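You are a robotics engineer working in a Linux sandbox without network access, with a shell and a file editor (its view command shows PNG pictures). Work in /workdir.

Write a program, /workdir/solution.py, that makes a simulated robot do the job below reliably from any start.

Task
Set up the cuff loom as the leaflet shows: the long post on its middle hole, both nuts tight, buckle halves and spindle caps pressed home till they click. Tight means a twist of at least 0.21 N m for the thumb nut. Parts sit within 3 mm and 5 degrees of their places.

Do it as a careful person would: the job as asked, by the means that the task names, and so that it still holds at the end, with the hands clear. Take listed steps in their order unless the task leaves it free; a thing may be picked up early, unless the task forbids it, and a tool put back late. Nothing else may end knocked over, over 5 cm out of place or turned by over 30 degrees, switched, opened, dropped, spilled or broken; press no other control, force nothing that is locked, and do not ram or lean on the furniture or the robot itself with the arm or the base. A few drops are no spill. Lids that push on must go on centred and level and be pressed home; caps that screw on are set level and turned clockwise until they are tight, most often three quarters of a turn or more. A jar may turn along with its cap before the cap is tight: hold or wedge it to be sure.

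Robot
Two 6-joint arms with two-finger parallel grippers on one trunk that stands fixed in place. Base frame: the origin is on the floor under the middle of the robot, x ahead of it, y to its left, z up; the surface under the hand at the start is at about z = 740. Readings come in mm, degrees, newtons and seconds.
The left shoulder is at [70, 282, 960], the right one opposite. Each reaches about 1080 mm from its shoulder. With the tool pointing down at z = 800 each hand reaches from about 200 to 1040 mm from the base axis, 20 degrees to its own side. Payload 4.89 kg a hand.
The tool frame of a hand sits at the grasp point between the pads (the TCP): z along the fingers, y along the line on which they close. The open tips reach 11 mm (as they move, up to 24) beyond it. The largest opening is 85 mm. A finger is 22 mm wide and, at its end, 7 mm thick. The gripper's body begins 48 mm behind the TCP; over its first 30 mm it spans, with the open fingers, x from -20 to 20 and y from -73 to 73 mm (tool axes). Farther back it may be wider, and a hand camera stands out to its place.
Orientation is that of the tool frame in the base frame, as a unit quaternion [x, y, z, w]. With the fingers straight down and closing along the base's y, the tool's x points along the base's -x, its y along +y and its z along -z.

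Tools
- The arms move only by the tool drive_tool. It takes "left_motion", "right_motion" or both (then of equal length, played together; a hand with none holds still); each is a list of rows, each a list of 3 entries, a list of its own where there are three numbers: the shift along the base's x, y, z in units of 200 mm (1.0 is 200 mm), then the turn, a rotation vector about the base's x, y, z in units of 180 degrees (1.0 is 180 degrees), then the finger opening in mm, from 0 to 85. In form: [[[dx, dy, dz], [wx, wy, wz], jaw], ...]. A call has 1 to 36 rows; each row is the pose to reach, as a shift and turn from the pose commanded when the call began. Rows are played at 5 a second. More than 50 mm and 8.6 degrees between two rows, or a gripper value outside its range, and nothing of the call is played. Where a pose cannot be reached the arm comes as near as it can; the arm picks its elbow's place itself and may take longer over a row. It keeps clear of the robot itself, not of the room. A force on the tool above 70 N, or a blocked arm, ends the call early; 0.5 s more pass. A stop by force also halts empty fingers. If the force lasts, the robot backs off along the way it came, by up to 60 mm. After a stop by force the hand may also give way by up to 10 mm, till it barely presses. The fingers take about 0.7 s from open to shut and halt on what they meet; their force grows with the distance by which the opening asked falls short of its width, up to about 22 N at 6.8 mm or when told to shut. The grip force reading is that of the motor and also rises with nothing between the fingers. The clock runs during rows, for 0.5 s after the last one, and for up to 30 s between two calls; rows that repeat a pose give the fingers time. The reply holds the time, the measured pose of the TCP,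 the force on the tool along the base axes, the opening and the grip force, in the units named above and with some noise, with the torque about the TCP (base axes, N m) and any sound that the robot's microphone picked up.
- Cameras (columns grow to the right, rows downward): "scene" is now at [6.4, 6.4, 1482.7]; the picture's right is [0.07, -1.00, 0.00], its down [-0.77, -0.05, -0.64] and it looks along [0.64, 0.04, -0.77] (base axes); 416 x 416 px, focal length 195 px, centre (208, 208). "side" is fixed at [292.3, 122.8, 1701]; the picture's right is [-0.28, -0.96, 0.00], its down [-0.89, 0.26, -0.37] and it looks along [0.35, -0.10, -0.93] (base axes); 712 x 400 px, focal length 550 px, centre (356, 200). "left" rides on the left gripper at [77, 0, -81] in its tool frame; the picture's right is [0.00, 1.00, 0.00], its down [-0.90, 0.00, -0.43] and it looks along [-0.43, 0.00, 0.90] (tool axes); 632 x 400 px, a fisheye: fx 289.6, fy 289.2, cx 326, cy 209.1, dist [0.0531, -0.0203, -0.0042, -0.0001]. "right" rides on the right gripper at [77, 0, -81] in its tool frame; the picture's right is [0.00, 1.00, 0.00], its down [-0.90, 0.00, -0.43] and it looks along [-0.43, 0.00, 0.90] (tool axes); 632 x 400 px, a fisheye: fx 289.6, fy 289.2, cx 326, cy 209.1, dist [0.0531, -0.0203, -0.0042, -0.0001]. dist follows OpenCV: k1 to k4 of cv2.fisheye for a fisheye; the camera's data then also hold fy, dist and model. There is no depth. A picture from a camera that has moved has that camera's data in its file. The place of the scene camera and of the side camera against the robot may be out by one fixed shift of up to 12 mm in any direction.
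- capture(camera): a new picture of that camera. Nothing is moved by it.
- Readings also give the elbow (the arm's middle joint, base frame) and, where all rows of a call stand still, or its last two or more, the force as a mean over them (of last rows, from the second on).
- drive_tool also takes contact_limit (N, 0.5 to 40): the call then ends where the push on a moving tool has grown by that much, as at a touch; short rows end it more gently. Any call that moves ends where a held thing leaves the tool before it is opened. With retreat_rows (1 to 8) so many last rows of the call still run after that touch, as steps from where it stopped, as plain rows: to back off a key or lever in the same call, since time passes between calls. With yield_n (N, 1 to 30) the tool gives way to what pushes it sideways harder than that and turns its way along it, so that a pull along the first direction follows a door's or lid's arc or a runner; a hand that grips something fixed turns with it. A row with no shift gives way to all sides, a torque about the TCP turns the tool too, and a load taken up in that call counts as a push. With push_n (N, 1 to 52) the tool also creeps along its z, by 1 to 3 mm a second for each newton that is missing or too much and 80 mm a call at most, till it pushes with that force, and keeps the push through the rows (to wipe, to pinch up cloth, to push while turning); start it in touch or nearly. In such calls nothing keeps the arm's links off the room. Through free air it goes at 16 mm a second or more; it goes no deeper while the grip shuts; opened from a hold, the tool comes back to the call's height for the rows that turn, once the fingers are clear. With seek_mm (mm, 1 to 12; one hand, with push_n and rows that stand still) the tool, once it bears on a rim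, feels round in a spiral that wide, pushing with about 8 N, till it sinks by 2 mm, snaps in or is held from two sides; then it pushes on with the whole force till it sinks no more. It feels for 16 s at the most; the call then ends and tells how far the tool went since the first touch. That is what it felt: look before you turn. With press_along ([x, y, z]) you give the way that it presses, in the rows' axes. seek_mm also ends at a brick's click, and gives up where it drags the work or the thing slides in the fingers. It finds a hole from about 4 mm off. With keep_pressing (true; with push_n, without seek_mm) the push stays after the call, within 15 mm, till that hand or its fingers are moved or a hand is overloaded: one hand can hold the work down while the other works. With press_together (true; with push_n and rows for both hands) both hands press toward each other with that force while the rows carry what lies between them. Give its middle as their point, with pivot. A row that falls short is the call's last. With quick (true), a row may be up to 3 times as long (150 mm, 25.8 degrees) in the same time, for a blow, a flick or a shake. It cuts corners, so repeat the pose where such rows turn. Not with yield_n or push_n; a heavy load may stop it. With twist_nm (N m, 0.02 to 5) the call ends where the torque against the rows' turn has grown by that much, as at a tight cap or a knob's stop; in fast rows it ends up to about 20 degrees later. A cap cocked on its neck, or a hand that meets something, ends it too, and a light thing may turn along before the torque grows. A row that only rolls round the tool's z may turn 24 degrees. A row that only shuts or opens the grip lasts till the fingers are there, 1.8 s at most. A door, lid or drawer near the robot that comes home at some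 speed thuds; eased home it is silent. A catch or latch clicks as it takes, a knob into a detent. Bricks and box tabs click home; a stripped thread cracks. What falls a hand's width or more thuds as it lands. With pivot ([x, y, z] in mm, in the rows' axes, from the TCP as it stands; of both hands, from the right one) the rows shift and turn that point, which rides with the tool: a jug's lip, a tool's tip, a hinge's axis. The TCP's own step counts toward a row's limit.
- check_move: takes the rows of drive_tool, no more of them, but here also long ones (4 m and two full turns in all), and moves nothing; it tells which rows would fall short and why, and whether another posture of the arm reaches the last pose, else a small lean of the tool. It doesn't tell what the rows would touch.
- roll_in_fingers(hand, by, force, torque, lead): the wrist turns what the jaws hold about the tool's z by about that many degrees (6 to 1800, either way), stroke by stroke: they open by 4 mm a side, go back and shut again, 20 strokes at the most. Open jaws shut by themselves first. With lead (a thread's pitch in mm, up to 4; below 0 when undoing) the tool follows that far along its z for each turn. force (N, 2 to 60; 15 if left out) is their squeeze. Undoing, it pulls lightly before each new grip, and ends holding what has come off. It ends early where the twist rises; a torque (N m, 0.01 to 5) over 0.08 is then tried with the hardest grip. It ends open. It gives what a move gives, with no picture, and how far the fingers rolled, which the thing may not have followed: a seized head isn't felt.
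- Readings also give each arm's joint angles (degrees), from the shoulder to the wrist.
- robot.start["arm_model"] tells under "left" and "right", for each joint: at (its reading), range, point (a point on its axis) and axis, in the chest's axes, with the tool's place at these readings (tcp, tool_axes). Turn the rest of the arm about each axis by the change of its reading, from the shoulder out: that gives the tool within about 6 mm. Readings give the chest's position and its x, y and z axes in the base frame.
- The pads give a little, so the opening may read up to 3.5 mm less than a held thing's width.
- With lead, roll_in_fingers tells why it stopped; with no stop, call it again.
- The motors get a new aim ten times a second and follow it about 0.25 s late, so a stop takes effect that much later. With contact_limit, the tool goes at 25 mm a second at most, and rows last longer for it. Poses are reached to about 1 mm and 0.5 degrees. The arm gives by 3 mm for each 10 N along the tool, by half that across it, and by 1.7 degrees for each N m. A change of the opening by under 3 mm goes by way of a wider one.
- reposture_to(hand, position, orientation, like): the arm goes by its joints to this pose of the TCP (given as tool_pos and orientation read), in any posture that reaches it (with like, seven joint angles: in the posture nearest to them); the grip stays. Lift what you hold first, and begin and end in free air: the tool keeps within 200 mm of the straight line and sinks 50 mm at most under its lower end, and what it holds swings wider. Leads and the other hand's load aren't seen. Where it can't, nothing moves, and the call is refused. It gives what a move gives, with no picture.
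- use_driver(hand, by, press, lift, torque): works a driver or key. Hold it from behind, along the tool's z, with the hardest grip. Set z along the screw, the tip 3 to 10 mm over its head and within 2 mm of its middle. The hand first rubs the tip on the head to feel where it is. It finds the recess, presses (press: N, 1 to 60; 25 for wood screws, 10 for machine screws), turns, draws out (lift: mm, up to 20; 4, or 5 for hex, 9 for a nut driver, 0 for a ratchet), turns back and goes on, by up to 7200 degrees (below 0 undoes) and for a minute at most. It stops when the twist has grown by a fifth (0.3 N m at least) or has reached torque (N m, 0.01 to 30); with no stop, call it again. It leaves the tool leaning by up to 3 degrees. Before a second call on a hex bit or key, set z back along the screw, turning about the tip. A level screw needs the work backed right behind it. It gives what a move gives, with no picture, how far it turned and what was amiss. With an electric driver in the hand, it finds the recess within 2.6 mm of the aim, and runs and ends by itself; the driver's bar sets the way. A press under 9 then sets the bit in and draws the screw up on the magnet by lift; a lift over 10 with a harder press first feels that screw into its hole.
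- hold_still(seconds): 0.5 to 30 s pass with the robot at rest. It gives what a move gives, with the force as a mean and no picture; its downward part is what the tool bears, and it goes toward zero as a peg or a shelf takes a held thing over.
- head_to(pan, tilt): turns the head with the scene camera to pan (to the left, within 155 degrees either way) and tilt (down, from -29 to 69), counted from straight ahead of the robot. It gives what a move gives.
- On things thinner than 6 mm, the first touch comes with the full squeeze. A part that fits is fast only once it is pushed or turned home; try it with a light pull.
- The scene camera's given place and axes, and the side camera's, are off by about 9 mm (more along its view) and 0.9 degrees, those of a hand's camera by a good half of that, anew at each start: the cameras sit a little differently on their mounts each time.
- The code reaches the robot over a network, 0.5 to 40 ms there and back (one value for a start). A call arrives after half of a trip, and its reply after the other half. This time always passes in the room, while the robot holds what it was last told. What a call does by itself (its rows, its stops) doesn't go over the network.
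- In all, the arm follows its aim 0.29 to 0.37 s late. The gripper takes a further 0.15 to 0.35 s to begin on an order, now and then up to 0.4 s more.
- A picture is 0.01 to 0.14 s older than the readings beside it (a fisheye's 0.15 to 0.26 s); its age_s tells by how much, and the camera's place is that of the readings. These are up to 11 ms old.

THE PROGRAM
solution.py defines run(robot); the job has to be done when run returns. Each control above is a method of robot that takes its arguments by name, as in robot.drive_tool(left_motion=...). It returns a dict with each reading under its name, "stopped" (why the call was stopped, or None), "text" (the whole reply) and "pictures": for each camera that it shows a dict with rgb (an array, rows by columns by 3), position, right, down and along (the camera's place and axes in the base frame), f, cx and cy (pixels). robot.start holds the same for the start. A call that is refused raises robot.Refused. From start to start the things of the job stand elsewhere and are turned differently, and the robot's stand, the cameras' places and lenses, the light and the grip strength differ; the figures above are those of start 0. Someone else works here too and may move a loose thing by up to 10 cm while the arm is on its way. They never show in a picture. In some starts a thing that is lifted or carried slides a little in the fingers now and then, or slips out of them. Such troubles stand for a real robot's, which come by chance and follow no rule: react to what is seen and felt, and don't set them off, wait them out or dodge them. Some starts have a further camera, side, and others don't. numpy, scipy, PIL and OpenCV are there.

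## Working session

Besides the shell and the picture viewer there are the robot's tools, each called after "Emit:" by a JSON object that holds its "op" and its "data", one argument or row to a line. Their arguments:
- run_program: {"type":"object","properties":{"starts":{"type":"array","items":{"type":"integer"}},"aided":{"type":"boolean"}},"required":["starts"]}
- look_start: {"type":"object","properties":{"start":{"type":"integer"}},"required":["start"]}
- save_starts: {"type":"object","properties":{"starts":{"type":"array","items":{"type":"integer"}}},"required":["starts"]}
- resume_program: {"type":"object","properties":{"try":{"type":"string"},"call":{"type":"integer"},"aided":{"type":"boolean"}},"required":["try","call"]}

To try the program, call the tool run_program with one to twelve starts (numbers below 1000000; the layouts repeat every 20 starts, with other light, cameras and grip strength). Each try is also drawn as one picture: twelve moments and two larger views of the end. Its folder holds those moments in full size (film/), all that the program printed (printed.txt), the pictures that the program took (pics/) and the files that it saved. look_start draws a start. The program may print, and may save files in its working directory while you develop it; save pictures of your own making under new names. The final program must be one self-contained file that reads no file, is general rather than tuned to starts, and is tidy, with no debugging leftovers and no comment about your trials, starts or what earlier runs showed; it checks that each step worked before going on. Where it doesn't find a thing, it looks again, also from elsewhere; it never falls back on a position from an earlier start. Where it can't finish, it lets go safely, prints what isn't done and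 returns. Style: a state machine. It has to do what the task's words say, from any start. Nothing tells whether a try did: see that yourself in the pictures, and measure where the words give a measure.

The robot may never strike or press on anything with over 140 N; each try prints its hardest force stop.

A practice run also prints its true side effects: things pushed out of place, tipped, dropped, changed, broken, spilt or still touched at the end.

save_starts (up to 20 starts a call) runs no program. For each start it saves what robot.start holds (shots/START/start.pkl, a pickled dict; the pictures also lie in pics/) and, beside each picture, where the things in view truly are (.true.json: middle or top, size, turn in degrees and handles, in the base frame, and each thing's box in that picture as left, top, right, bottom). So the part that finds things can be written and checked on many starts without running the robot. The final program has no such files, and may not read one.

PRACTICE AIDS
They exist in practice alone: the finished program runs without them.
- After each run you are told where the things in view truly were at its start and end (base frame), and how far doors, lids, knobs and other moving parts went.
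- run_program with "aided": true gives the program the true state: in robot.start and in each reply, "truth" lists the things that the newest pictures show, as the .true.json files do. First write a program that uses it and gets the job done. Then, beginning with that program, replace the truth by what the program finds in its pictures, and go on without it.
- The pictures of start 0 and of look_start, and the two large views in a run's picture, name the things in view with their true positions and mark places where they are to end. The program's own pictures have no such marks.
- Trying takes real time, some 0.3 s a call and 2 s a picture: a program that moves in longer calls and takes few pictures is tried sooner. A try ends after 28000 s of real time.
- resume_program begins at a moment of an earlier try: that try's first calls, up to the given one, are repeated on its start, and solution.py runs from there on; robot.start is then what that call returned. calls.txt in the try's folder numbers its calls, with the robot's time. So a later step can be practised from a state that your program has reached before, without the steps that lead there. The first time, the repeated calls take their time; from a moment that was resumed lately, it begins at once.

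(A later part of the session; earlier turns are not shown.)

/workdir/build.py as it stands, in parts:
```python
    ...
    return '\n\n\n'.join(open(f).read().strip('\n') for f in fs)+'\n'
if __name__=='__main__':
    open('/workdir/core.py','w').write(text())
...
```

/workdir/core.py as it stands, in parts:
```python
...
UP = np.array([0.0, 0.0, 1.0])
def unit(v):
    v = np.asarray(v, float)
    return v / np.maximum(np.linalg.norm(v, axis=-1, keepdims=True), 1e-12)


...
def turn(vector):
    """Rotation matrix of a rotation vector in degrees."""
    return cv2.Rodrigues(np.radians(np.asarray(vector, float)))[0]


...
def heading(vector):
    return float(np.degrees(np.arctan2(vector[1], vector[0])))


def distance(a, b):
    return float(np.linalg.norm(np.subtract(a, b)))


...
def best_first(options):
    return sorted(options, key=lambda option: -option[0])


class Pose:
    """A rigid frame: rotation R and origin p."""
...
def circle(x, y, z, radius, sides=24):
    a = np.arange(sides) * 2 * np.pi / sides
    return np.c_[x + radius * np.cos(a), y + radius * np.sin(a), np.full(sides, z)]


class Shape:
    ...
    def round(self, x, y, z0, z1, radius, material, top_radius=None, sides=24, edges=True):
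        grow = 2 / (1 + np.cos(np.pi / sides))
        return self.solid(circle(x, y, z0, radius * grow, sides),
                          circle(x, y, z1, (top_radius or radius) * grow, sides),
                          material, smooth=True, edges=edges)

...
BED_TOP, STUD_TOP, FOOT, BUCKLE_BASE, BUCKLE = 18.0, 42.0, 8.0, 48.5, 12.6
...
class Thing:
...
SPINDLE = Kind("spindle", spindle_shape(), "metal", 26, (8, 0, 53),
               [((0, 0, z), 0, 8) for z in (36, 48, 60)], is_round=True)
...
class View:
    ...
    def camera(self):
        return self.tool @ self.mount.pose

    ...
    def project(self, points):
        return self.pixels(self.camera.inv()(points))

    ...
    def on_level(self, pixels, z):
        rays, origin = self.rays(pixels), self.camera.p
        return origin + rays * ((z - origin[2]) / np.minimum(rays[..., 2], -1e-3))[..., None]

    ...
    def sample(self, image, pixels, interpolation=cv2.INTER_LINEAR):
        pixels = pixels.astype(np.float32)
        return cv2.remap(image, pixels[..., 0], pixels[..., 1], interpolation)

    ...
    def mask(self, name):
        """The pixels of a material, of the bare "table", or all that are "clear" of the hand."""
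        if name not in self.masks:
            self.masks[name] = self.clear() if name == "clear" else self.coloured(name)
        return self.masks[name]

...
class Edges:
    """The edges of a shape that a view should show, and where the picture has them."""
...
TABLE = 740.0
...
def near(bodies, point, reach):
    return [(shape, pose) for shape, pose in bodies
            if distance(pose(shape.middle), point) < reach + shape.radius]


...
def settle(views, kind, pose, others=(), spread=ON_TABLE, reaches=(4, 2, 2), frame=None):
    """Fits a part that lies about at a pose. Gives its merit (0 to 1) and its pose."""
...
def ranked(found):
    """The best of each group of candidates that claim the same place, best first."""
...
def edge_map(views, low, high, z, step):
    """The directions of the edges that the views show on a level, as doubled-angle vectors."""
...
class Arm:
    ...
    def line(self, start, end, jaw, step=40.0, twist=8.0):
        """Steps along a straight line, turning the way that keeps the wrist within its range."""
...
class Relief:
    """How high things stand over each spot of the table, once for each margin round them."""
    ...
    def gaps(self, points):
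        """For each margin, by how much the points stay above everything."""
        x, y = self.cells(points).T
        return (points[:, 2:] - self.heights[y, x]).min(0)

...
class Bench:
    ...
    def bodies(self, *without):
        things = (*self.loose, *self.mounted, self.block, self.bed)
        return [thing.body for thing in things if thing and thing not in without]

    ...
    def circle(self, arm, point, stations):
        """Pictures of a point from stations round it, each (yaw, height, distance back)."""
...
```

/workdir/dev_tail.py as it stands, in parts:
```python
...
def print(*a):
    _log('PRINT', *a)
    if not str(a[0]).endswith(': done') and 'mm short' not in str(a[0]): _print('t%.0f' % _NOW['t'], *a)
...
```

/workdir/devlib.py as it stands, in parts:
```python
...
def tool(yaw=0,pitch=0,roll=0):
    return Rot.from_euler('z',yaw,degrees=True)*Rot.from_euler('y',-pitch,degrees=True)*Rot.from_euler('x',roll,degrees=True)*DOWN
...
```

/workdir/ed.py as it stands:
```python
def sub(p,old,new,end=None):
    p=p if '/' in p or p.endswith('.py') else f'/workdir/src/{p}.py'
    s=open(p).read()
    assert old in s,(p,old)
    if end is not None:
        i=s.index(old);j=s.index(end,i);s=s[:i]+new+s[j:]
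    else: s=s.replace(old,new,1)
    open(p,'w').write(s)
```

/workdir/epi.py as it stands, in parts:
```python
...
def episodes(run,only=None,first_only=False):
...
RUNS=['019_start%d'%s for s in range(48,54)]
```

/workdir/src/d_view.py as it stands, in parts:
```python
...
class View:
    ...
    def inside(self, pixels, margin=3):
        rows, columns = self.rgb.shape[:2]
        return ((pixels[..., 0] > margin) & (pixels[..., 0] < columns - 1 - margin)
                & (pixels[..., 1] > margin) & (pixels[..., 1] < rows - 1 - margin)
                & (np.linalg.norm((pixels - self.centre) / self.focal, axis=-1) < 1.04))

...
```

View /workdir/tmp/a.png

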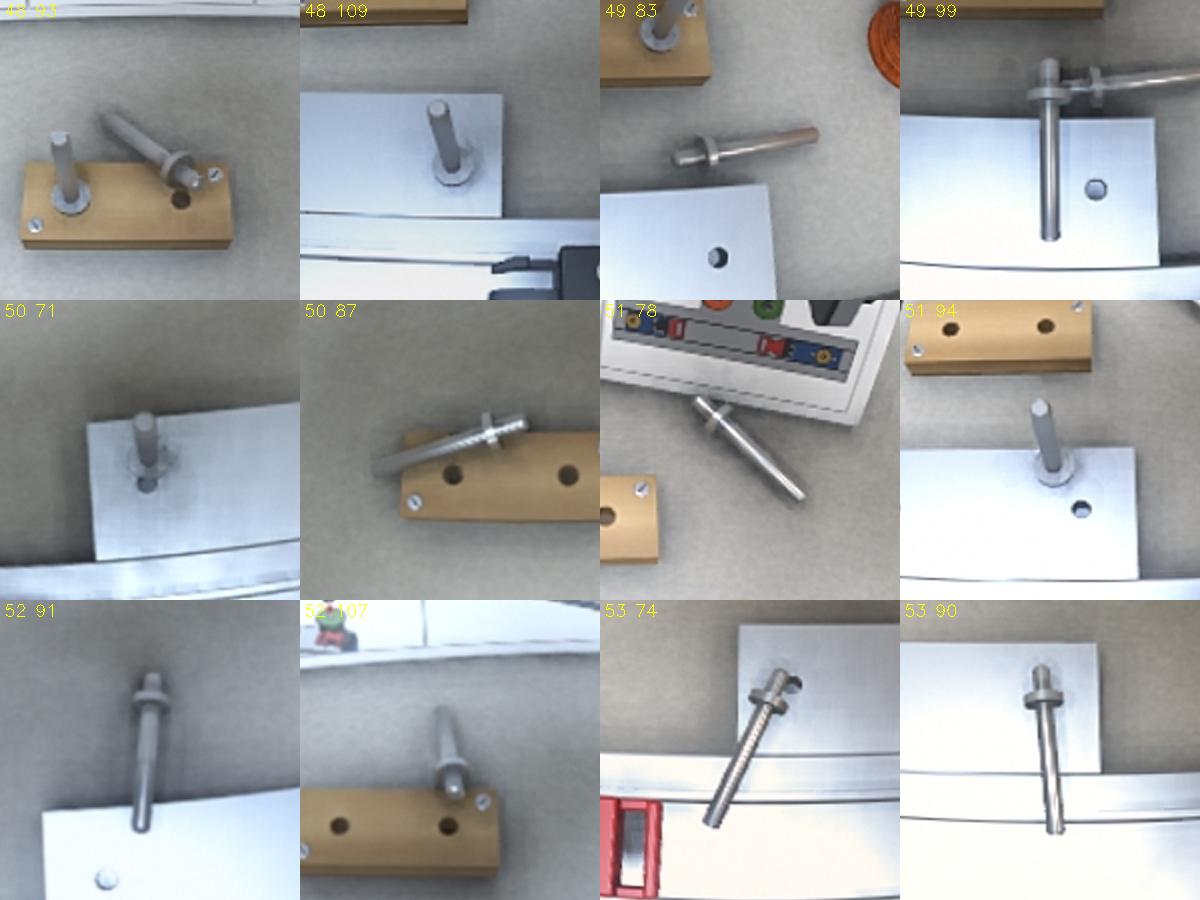

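```bash
cd /workdir && cat > t17.py <<'EOF'
from epi import *
import core
# Points of a spindle's outline and their tangents: along its axis, across the line of sight, and toward the eye.
RIM = circle(0, 0, 0, 1, 10)[:, [2, 0, 1]]
OUT = np.array([(s, u, 0, 1, 0, 0) for s in (-33, -27, -12, -4, 4, 12, 20, 28, 34) for u in (-4, 4)]
    + [(s, 0, 0, 0, 1, 0) for s in (-37.5, 37.5)]
    + [(-21.5 + 2 * side, 9 * u, 9 * v, 0, -v, u) for side, (_, u, v) in zip((1, -1) * 5, RIM)], np.float32)
def spindles(views, spot, others, reach=120, verbose=False):
    low, rng, maps = spot[:2] - reach - 80, np.random.default_rng(0), []
    for view in views:
        edges = edge_map([view], low, low + 2 * reach + 160, TABLE, 1.0)
        for shape, pose in near(others, spot, 2 * reach):
            for cell in view.on_level(view.project(pose(Edges(view, shape, pose, 1).points)), TABLE)[:, :2] - low:
                cv2.circle(edges, np.round(cell).astype(int).tolist(), 3, (0, 0), -1)
        maps.append(edges[..., 0] + 1j * edges[..., 1])
    def evidence(middles, axes):
        total = 0
        for view, edges in zip(views, maps):
            eye = view.camera.p
            side = unit(np.cross(axes, middles - eye))
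            basis = np.stack([axes, side, np.cross(axes, side)], 1)
            rays, tangents = (middles - eye)[:, None] + OUT[:, :3] @ basis, OUT[:, 3:] @ basis
            slopes = rays[..., :2] / rays[..., 2:]
            x, y = np.clip(eye[:2] + slopes * (TABLE - eye[2]) - low + 0.5, 0, len(edges) - 1).astype(int).T
            along = (tangents[..., :2] - slopes * tangents[..., 2:]) @ (1, -1j)
            total -= (edges[y, x].T * along ** 2 / (np.abs(along) ** 2 + 1e-3)).real.mean(1)
        return total / len(views)
    relief = Relief(others); found = []
    for cell in product(np.arange(-reach, reach + 1, 20), repeat=2):
        n = 1500
        middles = np.c_[spot[:2] + cell + rng.uniform(-10, 10, (n, 2)), TABLE + rng.uniform(5, 32, n)]
        axes = unit(rng.normal(size=(n, 3)) * (1, 1, 0.25))
        axes[:150], middles[:150, 2] = UP, TABLE + 37.5 + rng.choice([0, BED_TOP], 150)
        scores = evidence(middles, axes); found.append((scores.max(), middles[scores.argmax()], axes[scores.argmax()]))
    out = []
    for _, middle, axis in best_first(found)[:40]:
        for size in (1, 1, 0.5, 0.5, 0.25):
            n = 400
            middles = middle + size * (rng.normal(size=(n, 3)) * (1, 1, 4) + rng.normal(size=(n, 1)) * 20 * size * axis)
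            axes = unit(axis + size * rng.normal(size=(n, 3)) * (0.04, 0.04, 0.15)) * rng.choice([1, -1], (n, 1))
            middles[0], axes[0] = middle, axis
            scores = evidence(middles, axes); middle, axis = middles[scores.argmax()], axes[scores.argmax()]
        R = turn(heading(axis) * UP) @ turn([0, np.degrees(np.arccos(axis[2])), 0])
        out.append((scores.max(), Thing(SPINDLE, Pose(R, middle - 37.5 * axis))))
    return ranked(out)
if __name__=='__main__':
  for run in RUNS:
    for e in episodes(run,['spindle'],True):
        t0=time.time();b=e['bench'];spot=e['views'][1].tool.p*(1,1,0)+(-20,0,750)
        r=spindles(e['views'],spot,b.bodies());t1=time.time()-t0
        print(run[-2:],e['pics'][1],'%.1fs'%t1,end=' ')
        for s,t in r[:4]:
            m,p=settle(e['views'],SPINDLE,t.pose,b.bodies(),(3,3,3,4,4,4),(3,2,2));th=Thing(SPINDLE,p)
            tr=min(e['truth'],key=lambda x:distance(x['centre'],th.middle));d=distance(tr['centre'],th.middle)
            print('| %.2f %.2f'%(s,m),'OK d%.1f(%.1f) t%.0f/%d'%(d,distance(tr['centre'],t.middle),p.tilt,tr['tilt']) if d<25 else np.round(th.middle),end=' ')
        print()
EOF
python3 t17.py
```

```text
Traceback (most recent call last):
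  File "/workdir/t17.py", line 50, in <module>
    r=spindles(e['views'],spot,b.bodies());t1=time.time()-t0
  File "/workdir/t17.py", line 14, in spindles
    cv2.circle(edges, np.round(cell).astype(int).tolist(), 3, (0, 0), -1)
    ~~~~~~~~~~^^^^^^^^^^^^^^^^^^^^^^^^^^^^^^^^^^^^^^^^^^^^^^^^^^^^^^^^^^^
cv2.error: OpenCV(4.12.0) :-1: error: (-5:Bad argument) in function 'circle'
> Overload resolution failed:
>  - Layout of the output array img is incompatible with cv::Mat
>  - Expected Ptr<cv::UMat> for argument 'img'
```

```bash
cd /workdir && sed -i 's/edges = edge_map(\[view\], low, low + 2 \* reach + 160, TABLE, 1.0)/edges = edge_map([view], low, low + 2 * reach + 160, TABLE, 1.0).copy()/' t17.py && python3 t17.py
```

```text
48 93 8.2s | 0.20 0.84 OK d1.3(0.4) t112/112 | 0.18 0.50 [565.  47. 738.] | 0.17 0.56 [565.  70. 744.] | 0.16 0.58 [549.  64. 762.] 
48 109 8.1s | 0.18 0.49 OK d23.4(21.6) t1/0 | 0.18 0.05 [681. -41. 758.] | 0.16 0.13 [688. -65. 747.] | 0.16 0.03 [682. -22. 756.] 
49 83 8.3s | 0.26 0.72 [875.  60. 752.] | 0.25 0.69 [881. 102. 747.] | 0.24 0.71 [886. 169. 748.] | 0.24 0.71 OK d2.7(5.1) t97/95 
49 99 8.1s | 0.40 0.88 OK d0.8(2.0) t90/90 | 0.34 0.57 OK d23.3(23.1) t91/90 | 0.29 0.62 OK d1.6(1.2) t95/95 | 0.26 0.65 [873. -42. 744.] 
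50 71 7.7s | 0.17 0.66 OK d22.8(22.5) t1/0 | 0.14 0.00 [430. 230. 740.] | 0.14 0.45 [462. 206. 761.] | 0.12 0.49 [451. 226. 758.] 
50 87 7.1s | 0.26 0.45 [835. 159. 764.] | 0.26 0.74 [824. 116. 748.] | 0.24 0.66 [835.  61. 733.] | 0.23 0.68 [833.  86. 735.] 
51 78 6.3s | 0.31 0.75 [930. -52. 766.] | 0.27 0.63 OK d3.3(6.8) t93/95 | 0.27 0.61 [ 904. -109.  772.] | 0.23 0.70 [ 860. -202.  752.] 
51 94 7.5s | 0.26 0.84 OK d0.5(3.6) t0/0 | 0.23 0.73 OK d5.2(6.6) t98/95 | 0.18 0.09 [780. -88. 757.] | 0.16 0.14 [ 775. -128.  768.] 
52 91 7.6s | 0.33 0.83 OK d1.1(1.3) t75/74 | 0.15 0.33 [649. 115. 760.] | 0.15 0.59 [580. 174. 740.] | 0.14 0.34 [651.  73. 767.] 
52 107 7.4s | 0.30 0.70 OK d1.2(0.6) t75/74 | 0.17 0.30 OK d24.1(23.8) t103/74 | 0.15 0.40 [657.  17. 750.] | 0.15 0.49 [656.  37. 750.] 
53 74 6.6s | 0.33 0.89 OK d0.7(0.7) t90/90 | 0.21 0.00 [566.  15. 739.] | 0.17 0.51 [678. 118. 752.] | 0.17 0.48 [678. 136. 741.] 
53 90 7.8s | 0.35 0.74 OK d13.5(13.9) t116/89 | 0.29 0.63 OK d17.5(19.3) t91/89 | 0.23 0.63 OK d9.6(7.3) t102/90 | 0.23 0.69 OK d20.9(24.3) t84/90 
```

```bash
cd /workdir && cat > t17.py <<'EOF'
from epi import *
import core,sys
C=float(sys.argv[1]);NEG=float(sys.argv[2]);SIG=float(sys.argv[3])
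def edge_map(views, low, high, z, step):
    x, y = np.meshgrid(*(np.arange(low[k], high[k], step / 2) for k in (0, 1)))
    grid = np.stack([x, y, np.full_like(x, z)], -1)
    total, count = np.zeros(x.shape, np.complex64), np.zeros(x.shape, np.float32)
    for view in views:
        pixels = view.project(grid)
        grey = cv2.GaussianBlur(view.sample(view.colour.mean(2), pixels), (0, 0), 0.8)
        slope = (cv2.Sobel(grey, -1, 1, 0) + 1j * cv2.Sobel(grey, -1, 0, 1)) / 8
        seen = cv2.erode(view.sample(view.mask("clear").astype(np.float32), pixels), np.ones((5, 5)))
        seen *= (350 / np.linalg.norm(grid - view.camera.p, axis=2)) ** 3
        total += seen * slope ** 2 / (np.abs(slope) ** 2 + C)
        count += seen
    total /= count + 0.2
    return cv2.GaussianBlur(np.dstack([total.real, total.imag]), (0, 0), SIG)[::2, ::2].copy()
RIM = circle(0, 0, 0, 1, 10)[:, [2, 0, 1]]
OUT = np.array([(s, u, 0, 1, 0, 0, 1) for s in (-34, -28, -13, -5, 3, 11, 19, 27, 34) for u in (-4, 4)]
    + [(s, 0, 0, 0, 1, 0, 3) for s in (-37.5, 37.5)]
    + [(s, u, 0, 1, 0, 0, -NEG) for s in (-44, 44) for u in (-4,4)]
    + [(-21.5 + 2 * side, 9 * u, 9 * v, 0, -v, u, 1.5) for side, (_, u, v) in zip((1, -1) * 5, RIM)], np.float32)
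def spindles(views, spot, others, clutter, reach=120):
    low, rng, maps = spot[:2] - reach - 80, np.random.default_rng(0), []
    for view in views:
        edges = edge_map([view], low, low + 2 * reach + 160, TABLE, 1.0)
        for shape, pose in near(others, spot, 2 * reach):
            for cell in view.on_level(view.project(pose(Edges(view, shape, pose, 1).points)), TABLE)[:, :2] - low:
                cv2.circle(edges, np.round(cell).astype(int).tolist(), 3, (0, 0), -1)
        maps.append(edges[..., 0] + 1j * edges[..., 1])
    def evidence(middles, axes):
        total = 0
        for view, edges in zip(views, maps):
            eye = view.camera.p
            side = unit(np.cross(axes, middles - eye))
            basis = np.stack([axes, side, np.cross(axes, side)], 1)
            rays, tangents = (middles - eye)[:, None] + OUT[:, :3] @ basis, OUT[:, 3:6] @ basis
            slopes = rays[..., :2] / rays[..., 2:]
            x, y = np.clip(eye[:2] + slopes * (TABLE - eye[2]) - low + 0.5, 0, len(edges) - 1).astype(int).T
            along = (tangents[..., :2] - slopes * tangents[..., 2:]) @ (1, -1j)
            total -= (edges[y, x].T * along ** 2 / (np.abs(along) ** 2 + 1e-3)).real @ OUT[:,6]/39
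        return total / len(views)
    found = []
    for cell in product(np.arange(-reach, reach + 1, 20), repeat=2):
        n = 1500
        middles = np.c_[spot[:2] + cell + rng.uniform(-10, 10, (n, 2)), TABLE + rng.uniform(5, 32, n)]
        axes = unit(rng.normal(size=(n, 3)) * (1, 1, 0.25))
        axes[:150], middles[:150, 2] = UP, TABLE + 37.5 + rng.choice([0, BED_TOP], 150)
        scores = evidence(middles, axes); i=scores.argmax()
        found.append((scores[i]*(0.6 if clutter.gaps(middles[i:i+1]*(1,1,0))[0]<-TABLE else 1), middles[i], axes[i]))
    out = []
    for _, middle, axis in best_first(found)[:30]:
        for size in (1, 0, 1, 0, 0.5, 0.5, 0.25, 0.25):
            n = 300
            middles = middle + size * rng.normal(size=(n, 3)) * (1, 1, 4) + rng.normal(size=(n, 1)) * (4*size or 20) * axis
            axes = unit(axis + size * rng.normal(size=(n, 3)) * (0.05, 0.05, 0.15)) * (1 if size else rng.choice([1, -1], (n, 1)))
            middles[0], axes[0] = middle, axis
            scores = evidence(middles, axes); middle, axis = middles[scores.argmax()], axes[scores.argmax()]
        R = turn(heading(axis) * UP) @ turn([0, np.degrees(np.arccos(axis[2])), 0])
        out.append((scores.max(), Thing(SPINDLE, Pose(R, middle - 37.5 * axis))))
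    return ranked(out),evidence
if __name__=='__main__':
  for run in RUNS:
    for e in episodes(run,['spindle'],True):
        t0=time.time();b=e['bench'];spot=e['views'][1].tool.p*(1,1,0)+(-20,0,750)
        r,ev=spindles(e['views'],spot,b.bodies(),b.clutter);t1=time.time()-t0
        print(run[-2:],e['pics'][1],end=' ')
        rng=np.random.default_rng(1)
        for tr in e['truth']:
            n=8000;az=rng.uniform(0,6.3,n);ti=np.radians(tr['tilt']+rng.normal(0,1,n))
            s=ev(np.array(tr['centre'])+rng.normal(0,0.7,(n,3)),np.c_[np.sin(ti)*np.cos(az),np.sin(ti)*np.sin(az),np.cos(ti)]).max()
            g=[(sc,distance(t.middle,tr['centre'])) for sc,t in r if distance(t.middle,tr['centre'])<25]
            print('true %.2f got'%s,'%.2f d%.0f'%g[0] if g else None,end=' | ')
        f=[(s,t) for s,t in r if all(distance(t.middle,tr['centre'])>25 for tr in e['truth'])]
        fl=lambda t:b.clutter.gaps(t.middle[None]*(1,1,0))[0]<-TABLE
        print('false',['%.2f'%s for s,t in f if not fl(t)][:2],'clutter',['%.2f'%s for s,t in f if fl(t)][:1])
EOF
(python3 t17.py 4 1 2 > tmp/o1 &  python3 t17.py 1 2 2.5 > tmp/o2; wait); cat tmp/o1; echo; cat tmp/o2
```

```text
48 93 true 0.25 got 0.28 d5 | false ['0.23', '0.22'] clutter []
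48 109 true 0.37 got 0.26 d16 | true 0.20 got None | false ['0.20', '0.18'] clutter []
49 83 true 0.29 got 0.31 d2 | false ['0.27', '0.25'] clutter []
49 99 true 0.34 got 0.35 d3 | true 0.42 got 0.43 d0 | false ['0.28', '0.27'] clutter []
50 71 true 0.35 got 0.23 d17 | false ['0.26', '0.25'] clutter []
50 87 true 0.04 got None | true 0.25 got 0.26 d1 | false ['0.24', '0.24'] clutter ['0.31']
51 78 true 0.31 got 0.34 d3 | false ['0.28', '0.27'] clutter ['0.17']
51 94 true 0.34 got 0.35 d5 | true 0.22 got 0.23 d20 | false ['0.19', '0.19'] clutter []
52 91 true 0.39 got 0.44 d1 | false ['0.22', '0.19'] clutter []
52 107 true 0.41 got 0.43 d2 | true 0.24 got 0.25 d1 | false ['0.25', '0.20'] clutter []
53 74 true 0.35 got 0.35 d1 | false ['0.20', '0.19'] clutter []
53 90 true 0.35 got 0.36 d1 | true 0.27 got 0.23 d6 | false ['0.23', '0.21'] clutter []

48 93 true 0.30 got 0.32 d3 | false ['0.30', '0.27'] clutter []
48 109 true 0.37 got 0.38 d5 | true 0.23 got None | false ['0.24', '0.23'] clutter []
49 83 true 0.33 got 0.34 d3 | false ['0.31', '0.30'] clutter ['0.34']
49 99 true 0.40 got 0.41 d3 | true 0.40 got 0.40 d3 | false ['0.40', '0.31'] clutter []
50 71 true 0.34 got 0.28 d16 | false ['0.33', '0.29'] clutter []
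50 87 true 0.05 got None | true 0.24 got 0.25 d22 | false ['0.30', '0.29'] clutter ['0.35']
51 78 true 0.32 got 0.33 d7 | false ['0.32', '0.29'] clutter ['0.21']
51 94 true 0.37 got 0.37 d1 | true 0.24 got 0.25 d21 | false ['0.28', '0.26'] clutter []
52 91 true 0.40 got 0.45 d0 | false ['0.27', '0.24'] clutter []
52 107 true 0.44 got 0.45 d3 | true 0.29 got 0.29 d7 | false ['0.26', '0.26'] clutter []
53 74 true 0.31 got 0.24 d25 | false ['0.24', '0.23'] clutter []
53 90 true 0.32 got 0.35 d10 | true 0.24 got 0.26 d13 | false ['0.28', '0.26'] clutter []
```

```bash
cd /workdir && cat > t12.py <<'EOF'
import sys;sys.argv=['',4,1,2]
from t17 import *
ims=[]
for run,k in (('019_start49',0),('019_start50',0),('019_start51',0),('019_start48',0)):
    e=next(episodes(run,['spindle'],True));b=e['bench'];v=e['views'][1];spot=v.tool.p*(1,1,0)+(-20,0,750)
    r,ev=spindles(e['views'],spot,b.bodies(),b.clutter)
    im=v.rgb.copy();g=Relief.GRID[b.clutter.heights[...,0]>TABLE]
    px=v.project(g);px=px[v.inside(px)].astype(int);im[px[:,1],px[:,0],2]=255;im[px[:,1],px[:,0],0]=0
    for s,t in r[:5]:
        a,c=v.project(t.pose([[0,0,0],[0,0,75]])).astype(int);cv2.line(im,tuple(a.tolist()),tuple(c.tolist()),(255,0,0),1);cv2.circle(im,tuple(a.tolist()),3,(255,0,0))
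    ims.append(im[::-1,::-1])
cv2.imwrite('tmp/a.png',np.vstack([np.hstack(ims[:2]),np.hstack(ims[2:])])[...,::-1])
EOF
python3 t12.py
```

```text
(no output)
```

View /workdir/tmp/a.png

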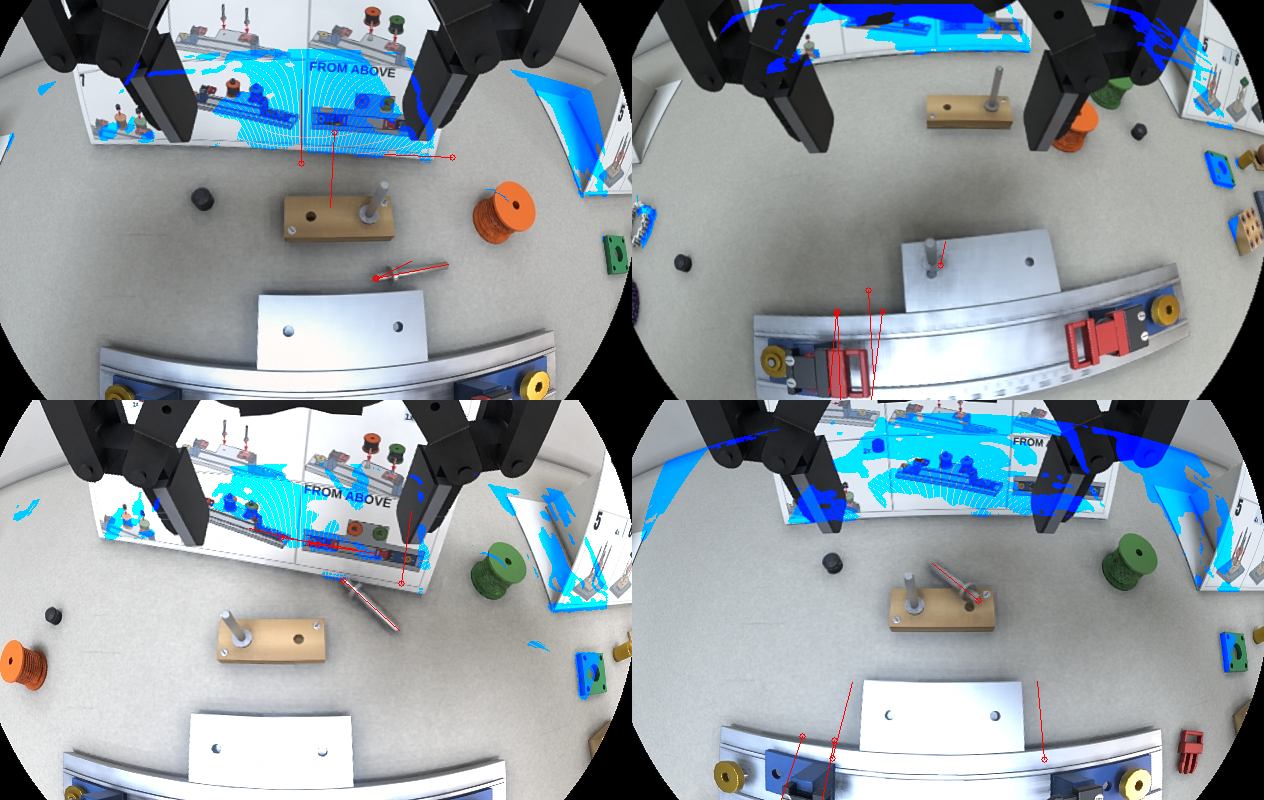

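```bash
cd /workdir && python3 - <<'EOF'
from ed import sub
sub('t17.py','RIM = circle','''MIXP=float(sys.argv[4])
# Pairs of points on a spindle's outline: (along its axis, across the line of sight, toward the eye), tangent, weight.
OUT = np.array([(s, 4, 0, 1, 0, 0, 1) for s in (-34, -28, -13, -5, 3, 11, 19, 27, 34)]
    + [(s, 1.5, 0, 0, 1, 0, 1.5) for s in (-37.5, 37.5)]
    + [(s, 4, 0, 1, 0, 0, -NEG) for s in (-44, 44)]
    + [(-21.5 + 2 * np.sign(v), 9 * u, 9 * v, 0, -v, u, 1.5) for u, v in ((0.5, -0.87), (0.87, -0.5), (1, 0), (0.87, 0.5), (0.5, 0.87))], np.float32)
OUT2=np.vstack([OUT,OUT*(1,-1,1,1,-1,1,1)]).astype(np.float32)
def spindles(views, spot, others, clutter, reach=120):
    low, rng, maps = spot[:2] - reach - 80, np.random.default_rng(0), []
    for view in views:
        edges = edge_map([view], low, low + 2 * reach + 160, TABLE, 1.0)
        for shape, pose in near(others, spot, 2 * reach):
            for cell in view.on_level(view.project(pose(Edges(view, shape, pose, 1).points)), TABLE)[:, :2] - low:
                cv2.circle(edges, np.round(cell).astype(int).tolist(), 3, (0, 0), -1)
        x, y = np.meshgrid(*(low[k] + np.arange(len(edges)) for k in (0, 1)))
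        px=view.project(np.dstack([x,y,np.full_like(x,TABLE)]))
        col=view.sample(view.colour,px);grey=((np.ptp(col,axis=2)<0.22*col.max(2))&(col.max(2)>65)).astype(np.uint8)
        edges*=cv2.dilate(grey,np.ones((5,5)))[...,None]
        maps.append(edges[..., 0] + 1j * edges[..., 1])
    def evidence(middles, axes):
        total = 0
        for view, edges in zip(views, maps):
            eye = view.camera.p
            side = unit(np.cross(axes, middles - eye))
            basis = np.stack([axes, side, np.cross(axes, side)], 1)
            rays, tangents = (middles - eye)[:, None] + OUT2[:, :3] @ basis, OUT2[:, 3:6] @ basis
            slopes = rays[..., :2] / rays[..., 2:]
            x, y = np.clip(eye[:2] + slopes * (TABLE - eye[2]) - low + 0.5, 0, len(edges) - 1).astype(int).T
            along = (tangents[..., :2] - slopes * tangents[..., 2:]) @ (1, -1j)
            e = -(edges[y, x].T * along ** 2 / (np.abs(along) ** 2 + 1e-3)).real.reshape(len(middles),2,-1)
            total += (MIXP*e.min(1)+(1-MIXP)*e.mean(1)) @ OUT[:,6]/19.5
        return total / len(views)
    found = []
    for cell,standing in product(product(np.arange(-reach, reach + 1, 20), repeat=2),(0,1)):
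        n = 300 if standing else 1500
        middles = np.c_[spot[:2] + cell + rng.uniform(-10, 10, (n, 2)), TABLE + (37.5 + rng.choice([0, BED_TOP], n) if standing else rng.uniform(5, 32, n))]
        axes = unit(rng.normal(size=(n, 3)) * (1, 1, 0.25) + 1000*standing*UP)
        scores = evidence(middles, axes); i=scores.argmax()
        found.append((scores[i]*(0.5 if clutter.gaps(middles[i:i+1]*(1,1,0))[-1]<-TABLE else 1), middles[i], axes[i]))
    out = []
    for _, middle, axis in best_first(found)[:30]:
        for size in (0.5, 0, 1, 0, 1, 0.5, 0, 0.5, 0.25, 0.25):
            n = 300
            middles = middle + size * rng.normal(size=(n, 3)) * (1, 1, 4) + rng.normal(size=(n, 1)) * (4*size or 20) * axis
            axes = unit(axis + size * rng.normal(size=(n, 3)) * (0.05, 0.05, 0.15)) * (1 if size else rng.choice([1, -1], (n, 1)))
            middles[0], axes[0] = middle, axis
            scores = evidence(middles, axes); middle, axis = middles[scores.argmax()], axes[scores.argmax()]
        R = turn(heading(axis) * UP) @ turn([0, np.degrees(np.arccos(axis[2])), 0])
        out.append((scores.max(), Thing(SPINDLE, Pose(R, middle - 37.5 * axis))))
    return ranked(out),evidence
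''','if __name__')
sub('t17.py','(1,1,0))[0]<-TABLE\n','(1,1,0))[-1]<-TABLE\n')
EOF
(python3 t17.py 4 1 2 0.7 > tmp/o1 &  python3 t17.py 1.5 1 2 0.7 > tmp/o2; wait); cat tmp/o1; echo; cat tmp/o2
```

```text
48 93 true 0.17 got 0.13 d21 | false ['0.19', '0.19'] clutter []
48 109 true 0.26 got 0.29 d2 | true 0.09 got None | false ['0.13', '0.13'] clutter []
49 83 true 0.24 got 0.22 d2 | false ['0.20', '0.18'] clutter []
49 99 true 0.29 got 0.29 d1 | true 0.40 got 0.42 d1 | false ['0.21', '0.21'] clutter []
50 71 true 0.25 got 0.26 d5 | false ['0.21', '0.18'] clutter []
50 87 true -0.02 got None | true 0.16 got 0.15 d21 | false ['0.22', '0.22'] clutter ['0.25']
51 78 true 0.30 got 0.30 d4 | false ['0.26', '0.18'] clutter ['0.21']
51 94 true 0.25 got 0.27 d4 | true 0.16 got None | false ['0.15', '0.15'] clutter []
52 91 true 0.30 got 0.38 d1 | false ['0.15', '0.14'] clutter []
52 107 true 0.32 got 0.34 d1 | true 0.15 got 0.17 d5 | false ['0.15', '0.15'] clutter []
53 74 true 0.26 got 0.27 d2 | false ['0.12', '0.12'] clutter []
53 90 true 0.28 got 0.28 d1 | true 0.19 got 0.20 d13 | false ['0.15', '0.14'] clutter []

48 93 true 0.19 got 0.15 d20 | false ['0.22', '0.21'] clutter []
48 109 true 0.27 got 0.31 d2 | true 0.11 got None | false ['0.18', '0.18'] clutter []
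49 83 true 0.27 got 0.28 d2 | false ['0.23', '0.21'] clutter []
49 99 true 0.32 got 0.29 d5 | true 0.42 got 0.42 d1 | false ['0.26', '0.24'] clutter []
50 71 true 0.27 got 0.30 d6 | false ['0.26', '0.21'] clutter []
50 87 true -0.02 got None | true 0.19 got 0.19 d21 | false ['0.23', '0.22'] clutter ['0.28']
51 78 true 0.33 got 0.34 d3 | false ['0.27', '0.20'] clutter []
51 94 true 0.27 got 0.30 d4 | true 0.19 got None | false ['0.21', '0.19'] clutter []
52 91 true 0.33 got 0.42 d2 | false ['0.18', '0.17'] clutter []
52 107 true 0.36 got 0.33 d4 | true 0.18 got 0.27 d20 | false ['0.19', '0.18'] clutter []
53 74 true 0.26 got 0.28 d2 | false ['0.18', '0.17'] clutter []
53 90 true 0.29 got 0.30 d1 | true 0.20 got 0.20 d6 | false ['0.20', '0.19'] clutter []
```

```bash
cd /workdir && python3 - <<'EOF'
from ed import sub
sub('t17.py','        grey = cv2.GaussianBlur(view.sample','''        image = cv2.GaussianBlur(view.sample(view.colour, pixels), (0, 0), 0.8) @ np.float32([[1/3,-CH],[1/3,0],[1/3,CH]])
        slope = (cv2.Sobel(image, -1, 1, 0) + 1j * cv2.Sobel(image, -1, 0, 1)) / 8
''','        seen = ')
sub('t17.py','total += seen * slope ** 2 / (np.abs(slope) ** 2 + C)','total += seen * (slope ** 2).sum(2) / ((np.abs(slope) ** 2).sum(2) + C)')
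sub('t17.py','MIXP=float(sys.argv[4])','MIXP=float(sys.argv[4]);CH=float(sys.argv[5])')
sub('t17.py',"        rng=np.random.default_rng(1)",'''        res=[]
        for s,t in r[:8]:
            m,p=settle(e['views'],SPINDLE,t.pose,b.bodies(),(3,3,3,4,4,4),(3,2,2));th=Thing(SPINDLE,p)
            d=min(distance(x['centre'],th.middle) for x in e['truth']);g=Relief(b.bodies()).gaps(p(SPINDLE.shape.points))
            res.append((s+m/2,s,m,d,g[0],g[1],b.clutter.gaps(th.middle[None]*(1,1,0))[-1]<-TABLE))
        print(*['| %.2f %.2f d%.0f g%.0f,%.0f%s'%(x[1],x[2],x[3],x[4],x[5],' C' if x[6] else '') for x in best_first(res)[:4]])
        continue
        rng=np.random.default_rng(1)''')
EOF
(python3 t17.py 3 1 2 0.7 1.0 > tmp/o1 &  python3 t17.py 3 1 2 0.7 2 > tmp/o2; wait); cat tmp/o1; echo; cat tmp/o2
```

```text
48 93 | 0.21 0.84 d1 g1,1 | 0.21 0.52 d228 g-12,-12 | 0.17 0.47 d118 g-17,-17 | 0.19 0.37 d237 g-6,-6
48 109 | 0.30 0.88 d1 g0,0 | 0.14 0.51 d142 g-45,-45 | 0.15 0.43 d158 g-17,-17 | 0.11 0.50 d100 g-20,-20
49 83 | 0.28 0.60 d11 g-10,-10 | 0.28 0.39 d157 g29,29 C | 0.18 0.36 d54 g6,6 | 0.19 0.33 d109 g-27,-29
49 99 | 0.42 0.88 d1 g-0,-0 | 0.34 0.69 d0 g-1,-1 | 0.34 0.57 d23 g-5,-5 | 0.22 0.44 d22 g-12,-12
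50 71 | 0.29 0.83 d1 g1,1 | 0.23 0.53 d129 g-74,-74 | 0.19 0.46 d113 g-69,-69 | 0.15 0.40 d94 g-56,-57
50 87 | 0.28 0.41 d167 g21,21 C | 0.23 0.32 d138 g37,37 C | 0.22 0.26 d106 g-7,-7 | 0.21 0.21 d83 g-3,-3
51 78 | 0.31 0.54 d1 g-0,-0 | 0.24 0.57 d114 g26,26 | 0.18 0.60 d19 g-1,-1 | 0.26 0.45 d93 g14,14 C
51 94 | 0.29 0.86 d1 g-1,-1 | 0.14 0.76 d146 g-18,-38 | 0.16 0.55 d26 g-2,-2 | 0.18 0.40 d38 g-3,-3
52 91 | 0.40 0.83 d1 g1,0 | 0.18 0.40 d31 g-10,-10 | 0.16 0.26 d130 g-62,-62 | 0.14 0.21 d66 g-19,-19
52 107 | 0.36 0.71 d1 g1,1 | 0.18 0.53 d21 g-18,-18 | 0.15 0.43 d27 g3,3 | 0.18 0.28 d89 g-29,-29
53 74 | 0.28 0.88 d1 g-0,-0 | 0.15 0.50 d84 g-81,-81 | 0.18 0.41 d24 g-0,-0 | 0.15 0.34 d79 g-59,-60
53 90 | 0.35 0.72 d12 g-26,-26 | 0.21 0.77 d1 g-4,-4 | 0.18 0.63 d21 g-13,-13 | 0.17 0.47 d133 g-25,-26

48 93 | 0.24 0.83 d1 g1,1 | 0.21 0.60 d228 g-20,-24 | 0.16 0.46 d202 g-50,-51 | 0.14 0.40 d118 g-22,-22
48 109 | 0.33 0.88 d1 g0,0 | 0.14 0.63 d50 g-25,-25 | 0.15 0.41 d136 g-35,-35 | 0.13 0.43 d23 g-19,-19
49 83 | 0.32 0.82 d1 g0,0 | 0.18 0.45 d213 g-68,-68 | 0.21 0.36 d106 g-26,-26 | 0.18 0.37 d100 g-15,-15
49 99 | 0.42 0.88 d1 g-0,-0 | 0.36 0.69 d0 g-1,-1 | 0.36 0.56 d23 g-4,-4 | 0.23 0.27 d24 g-6,-6
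50 71 | 0.31 0.84 d1 g1,1 | 0.23 0.53 d129 g-74,-74 | 0.20 0.42 d110 g-65,-65 | 0.16 0.45 d94 g-54,-55
50 87 | 0.29 0.44 d143 g20,20 C | 0.24 0.29 d140 g31,31 C | 0.22 0.24 d105 g-7,-7 | 0.22 0.24 d130 g-5,-5
51 78 | 0.33 0.54 d1 g-0,-0 | 0.25 0.61 d115 g28,28 | 0.28 0.39 d69 g16,16 | 0.18 0.52 d20 g3,3
51 94 | 0.31 0.85 d1 g-1,-1 | 0.15 0.79 d122 g-74,-75 | 0.15 0.54 d26 g-1,-1 | 0.19 0.41 d38 g-3,-3
52 91 | 0.40 0.83 d1 g1,0 | 0.18 0.33 d32 g-7,-7 | 0.14 0.32 d26 g-8,-8 | 0.16 0.24 d130 g-60,-60
52 107 | 0.37 0.71 d1 g1,1 | 0.17 0.55 d21 g-19,-19 | 0.16 0.43 d31 g-0,-0 | 0.17 0.33 d90 g-37,-38
53 74 | 0.30 0.88 d1 g-0,-0 | 0.20 0.71 d63 g-76,-76 | 0.18 0.50 d84 g-81,-81 | 0.17 0.42 d24 g-4,-5
53 90 | 0.31 0.88 d0 g-1,-1 | 0.22 0.78 d1 g-4,-4 | 0.18 0.67 d20 g-11,-11 | 0.19 0.42 d131 g-23,-23
```

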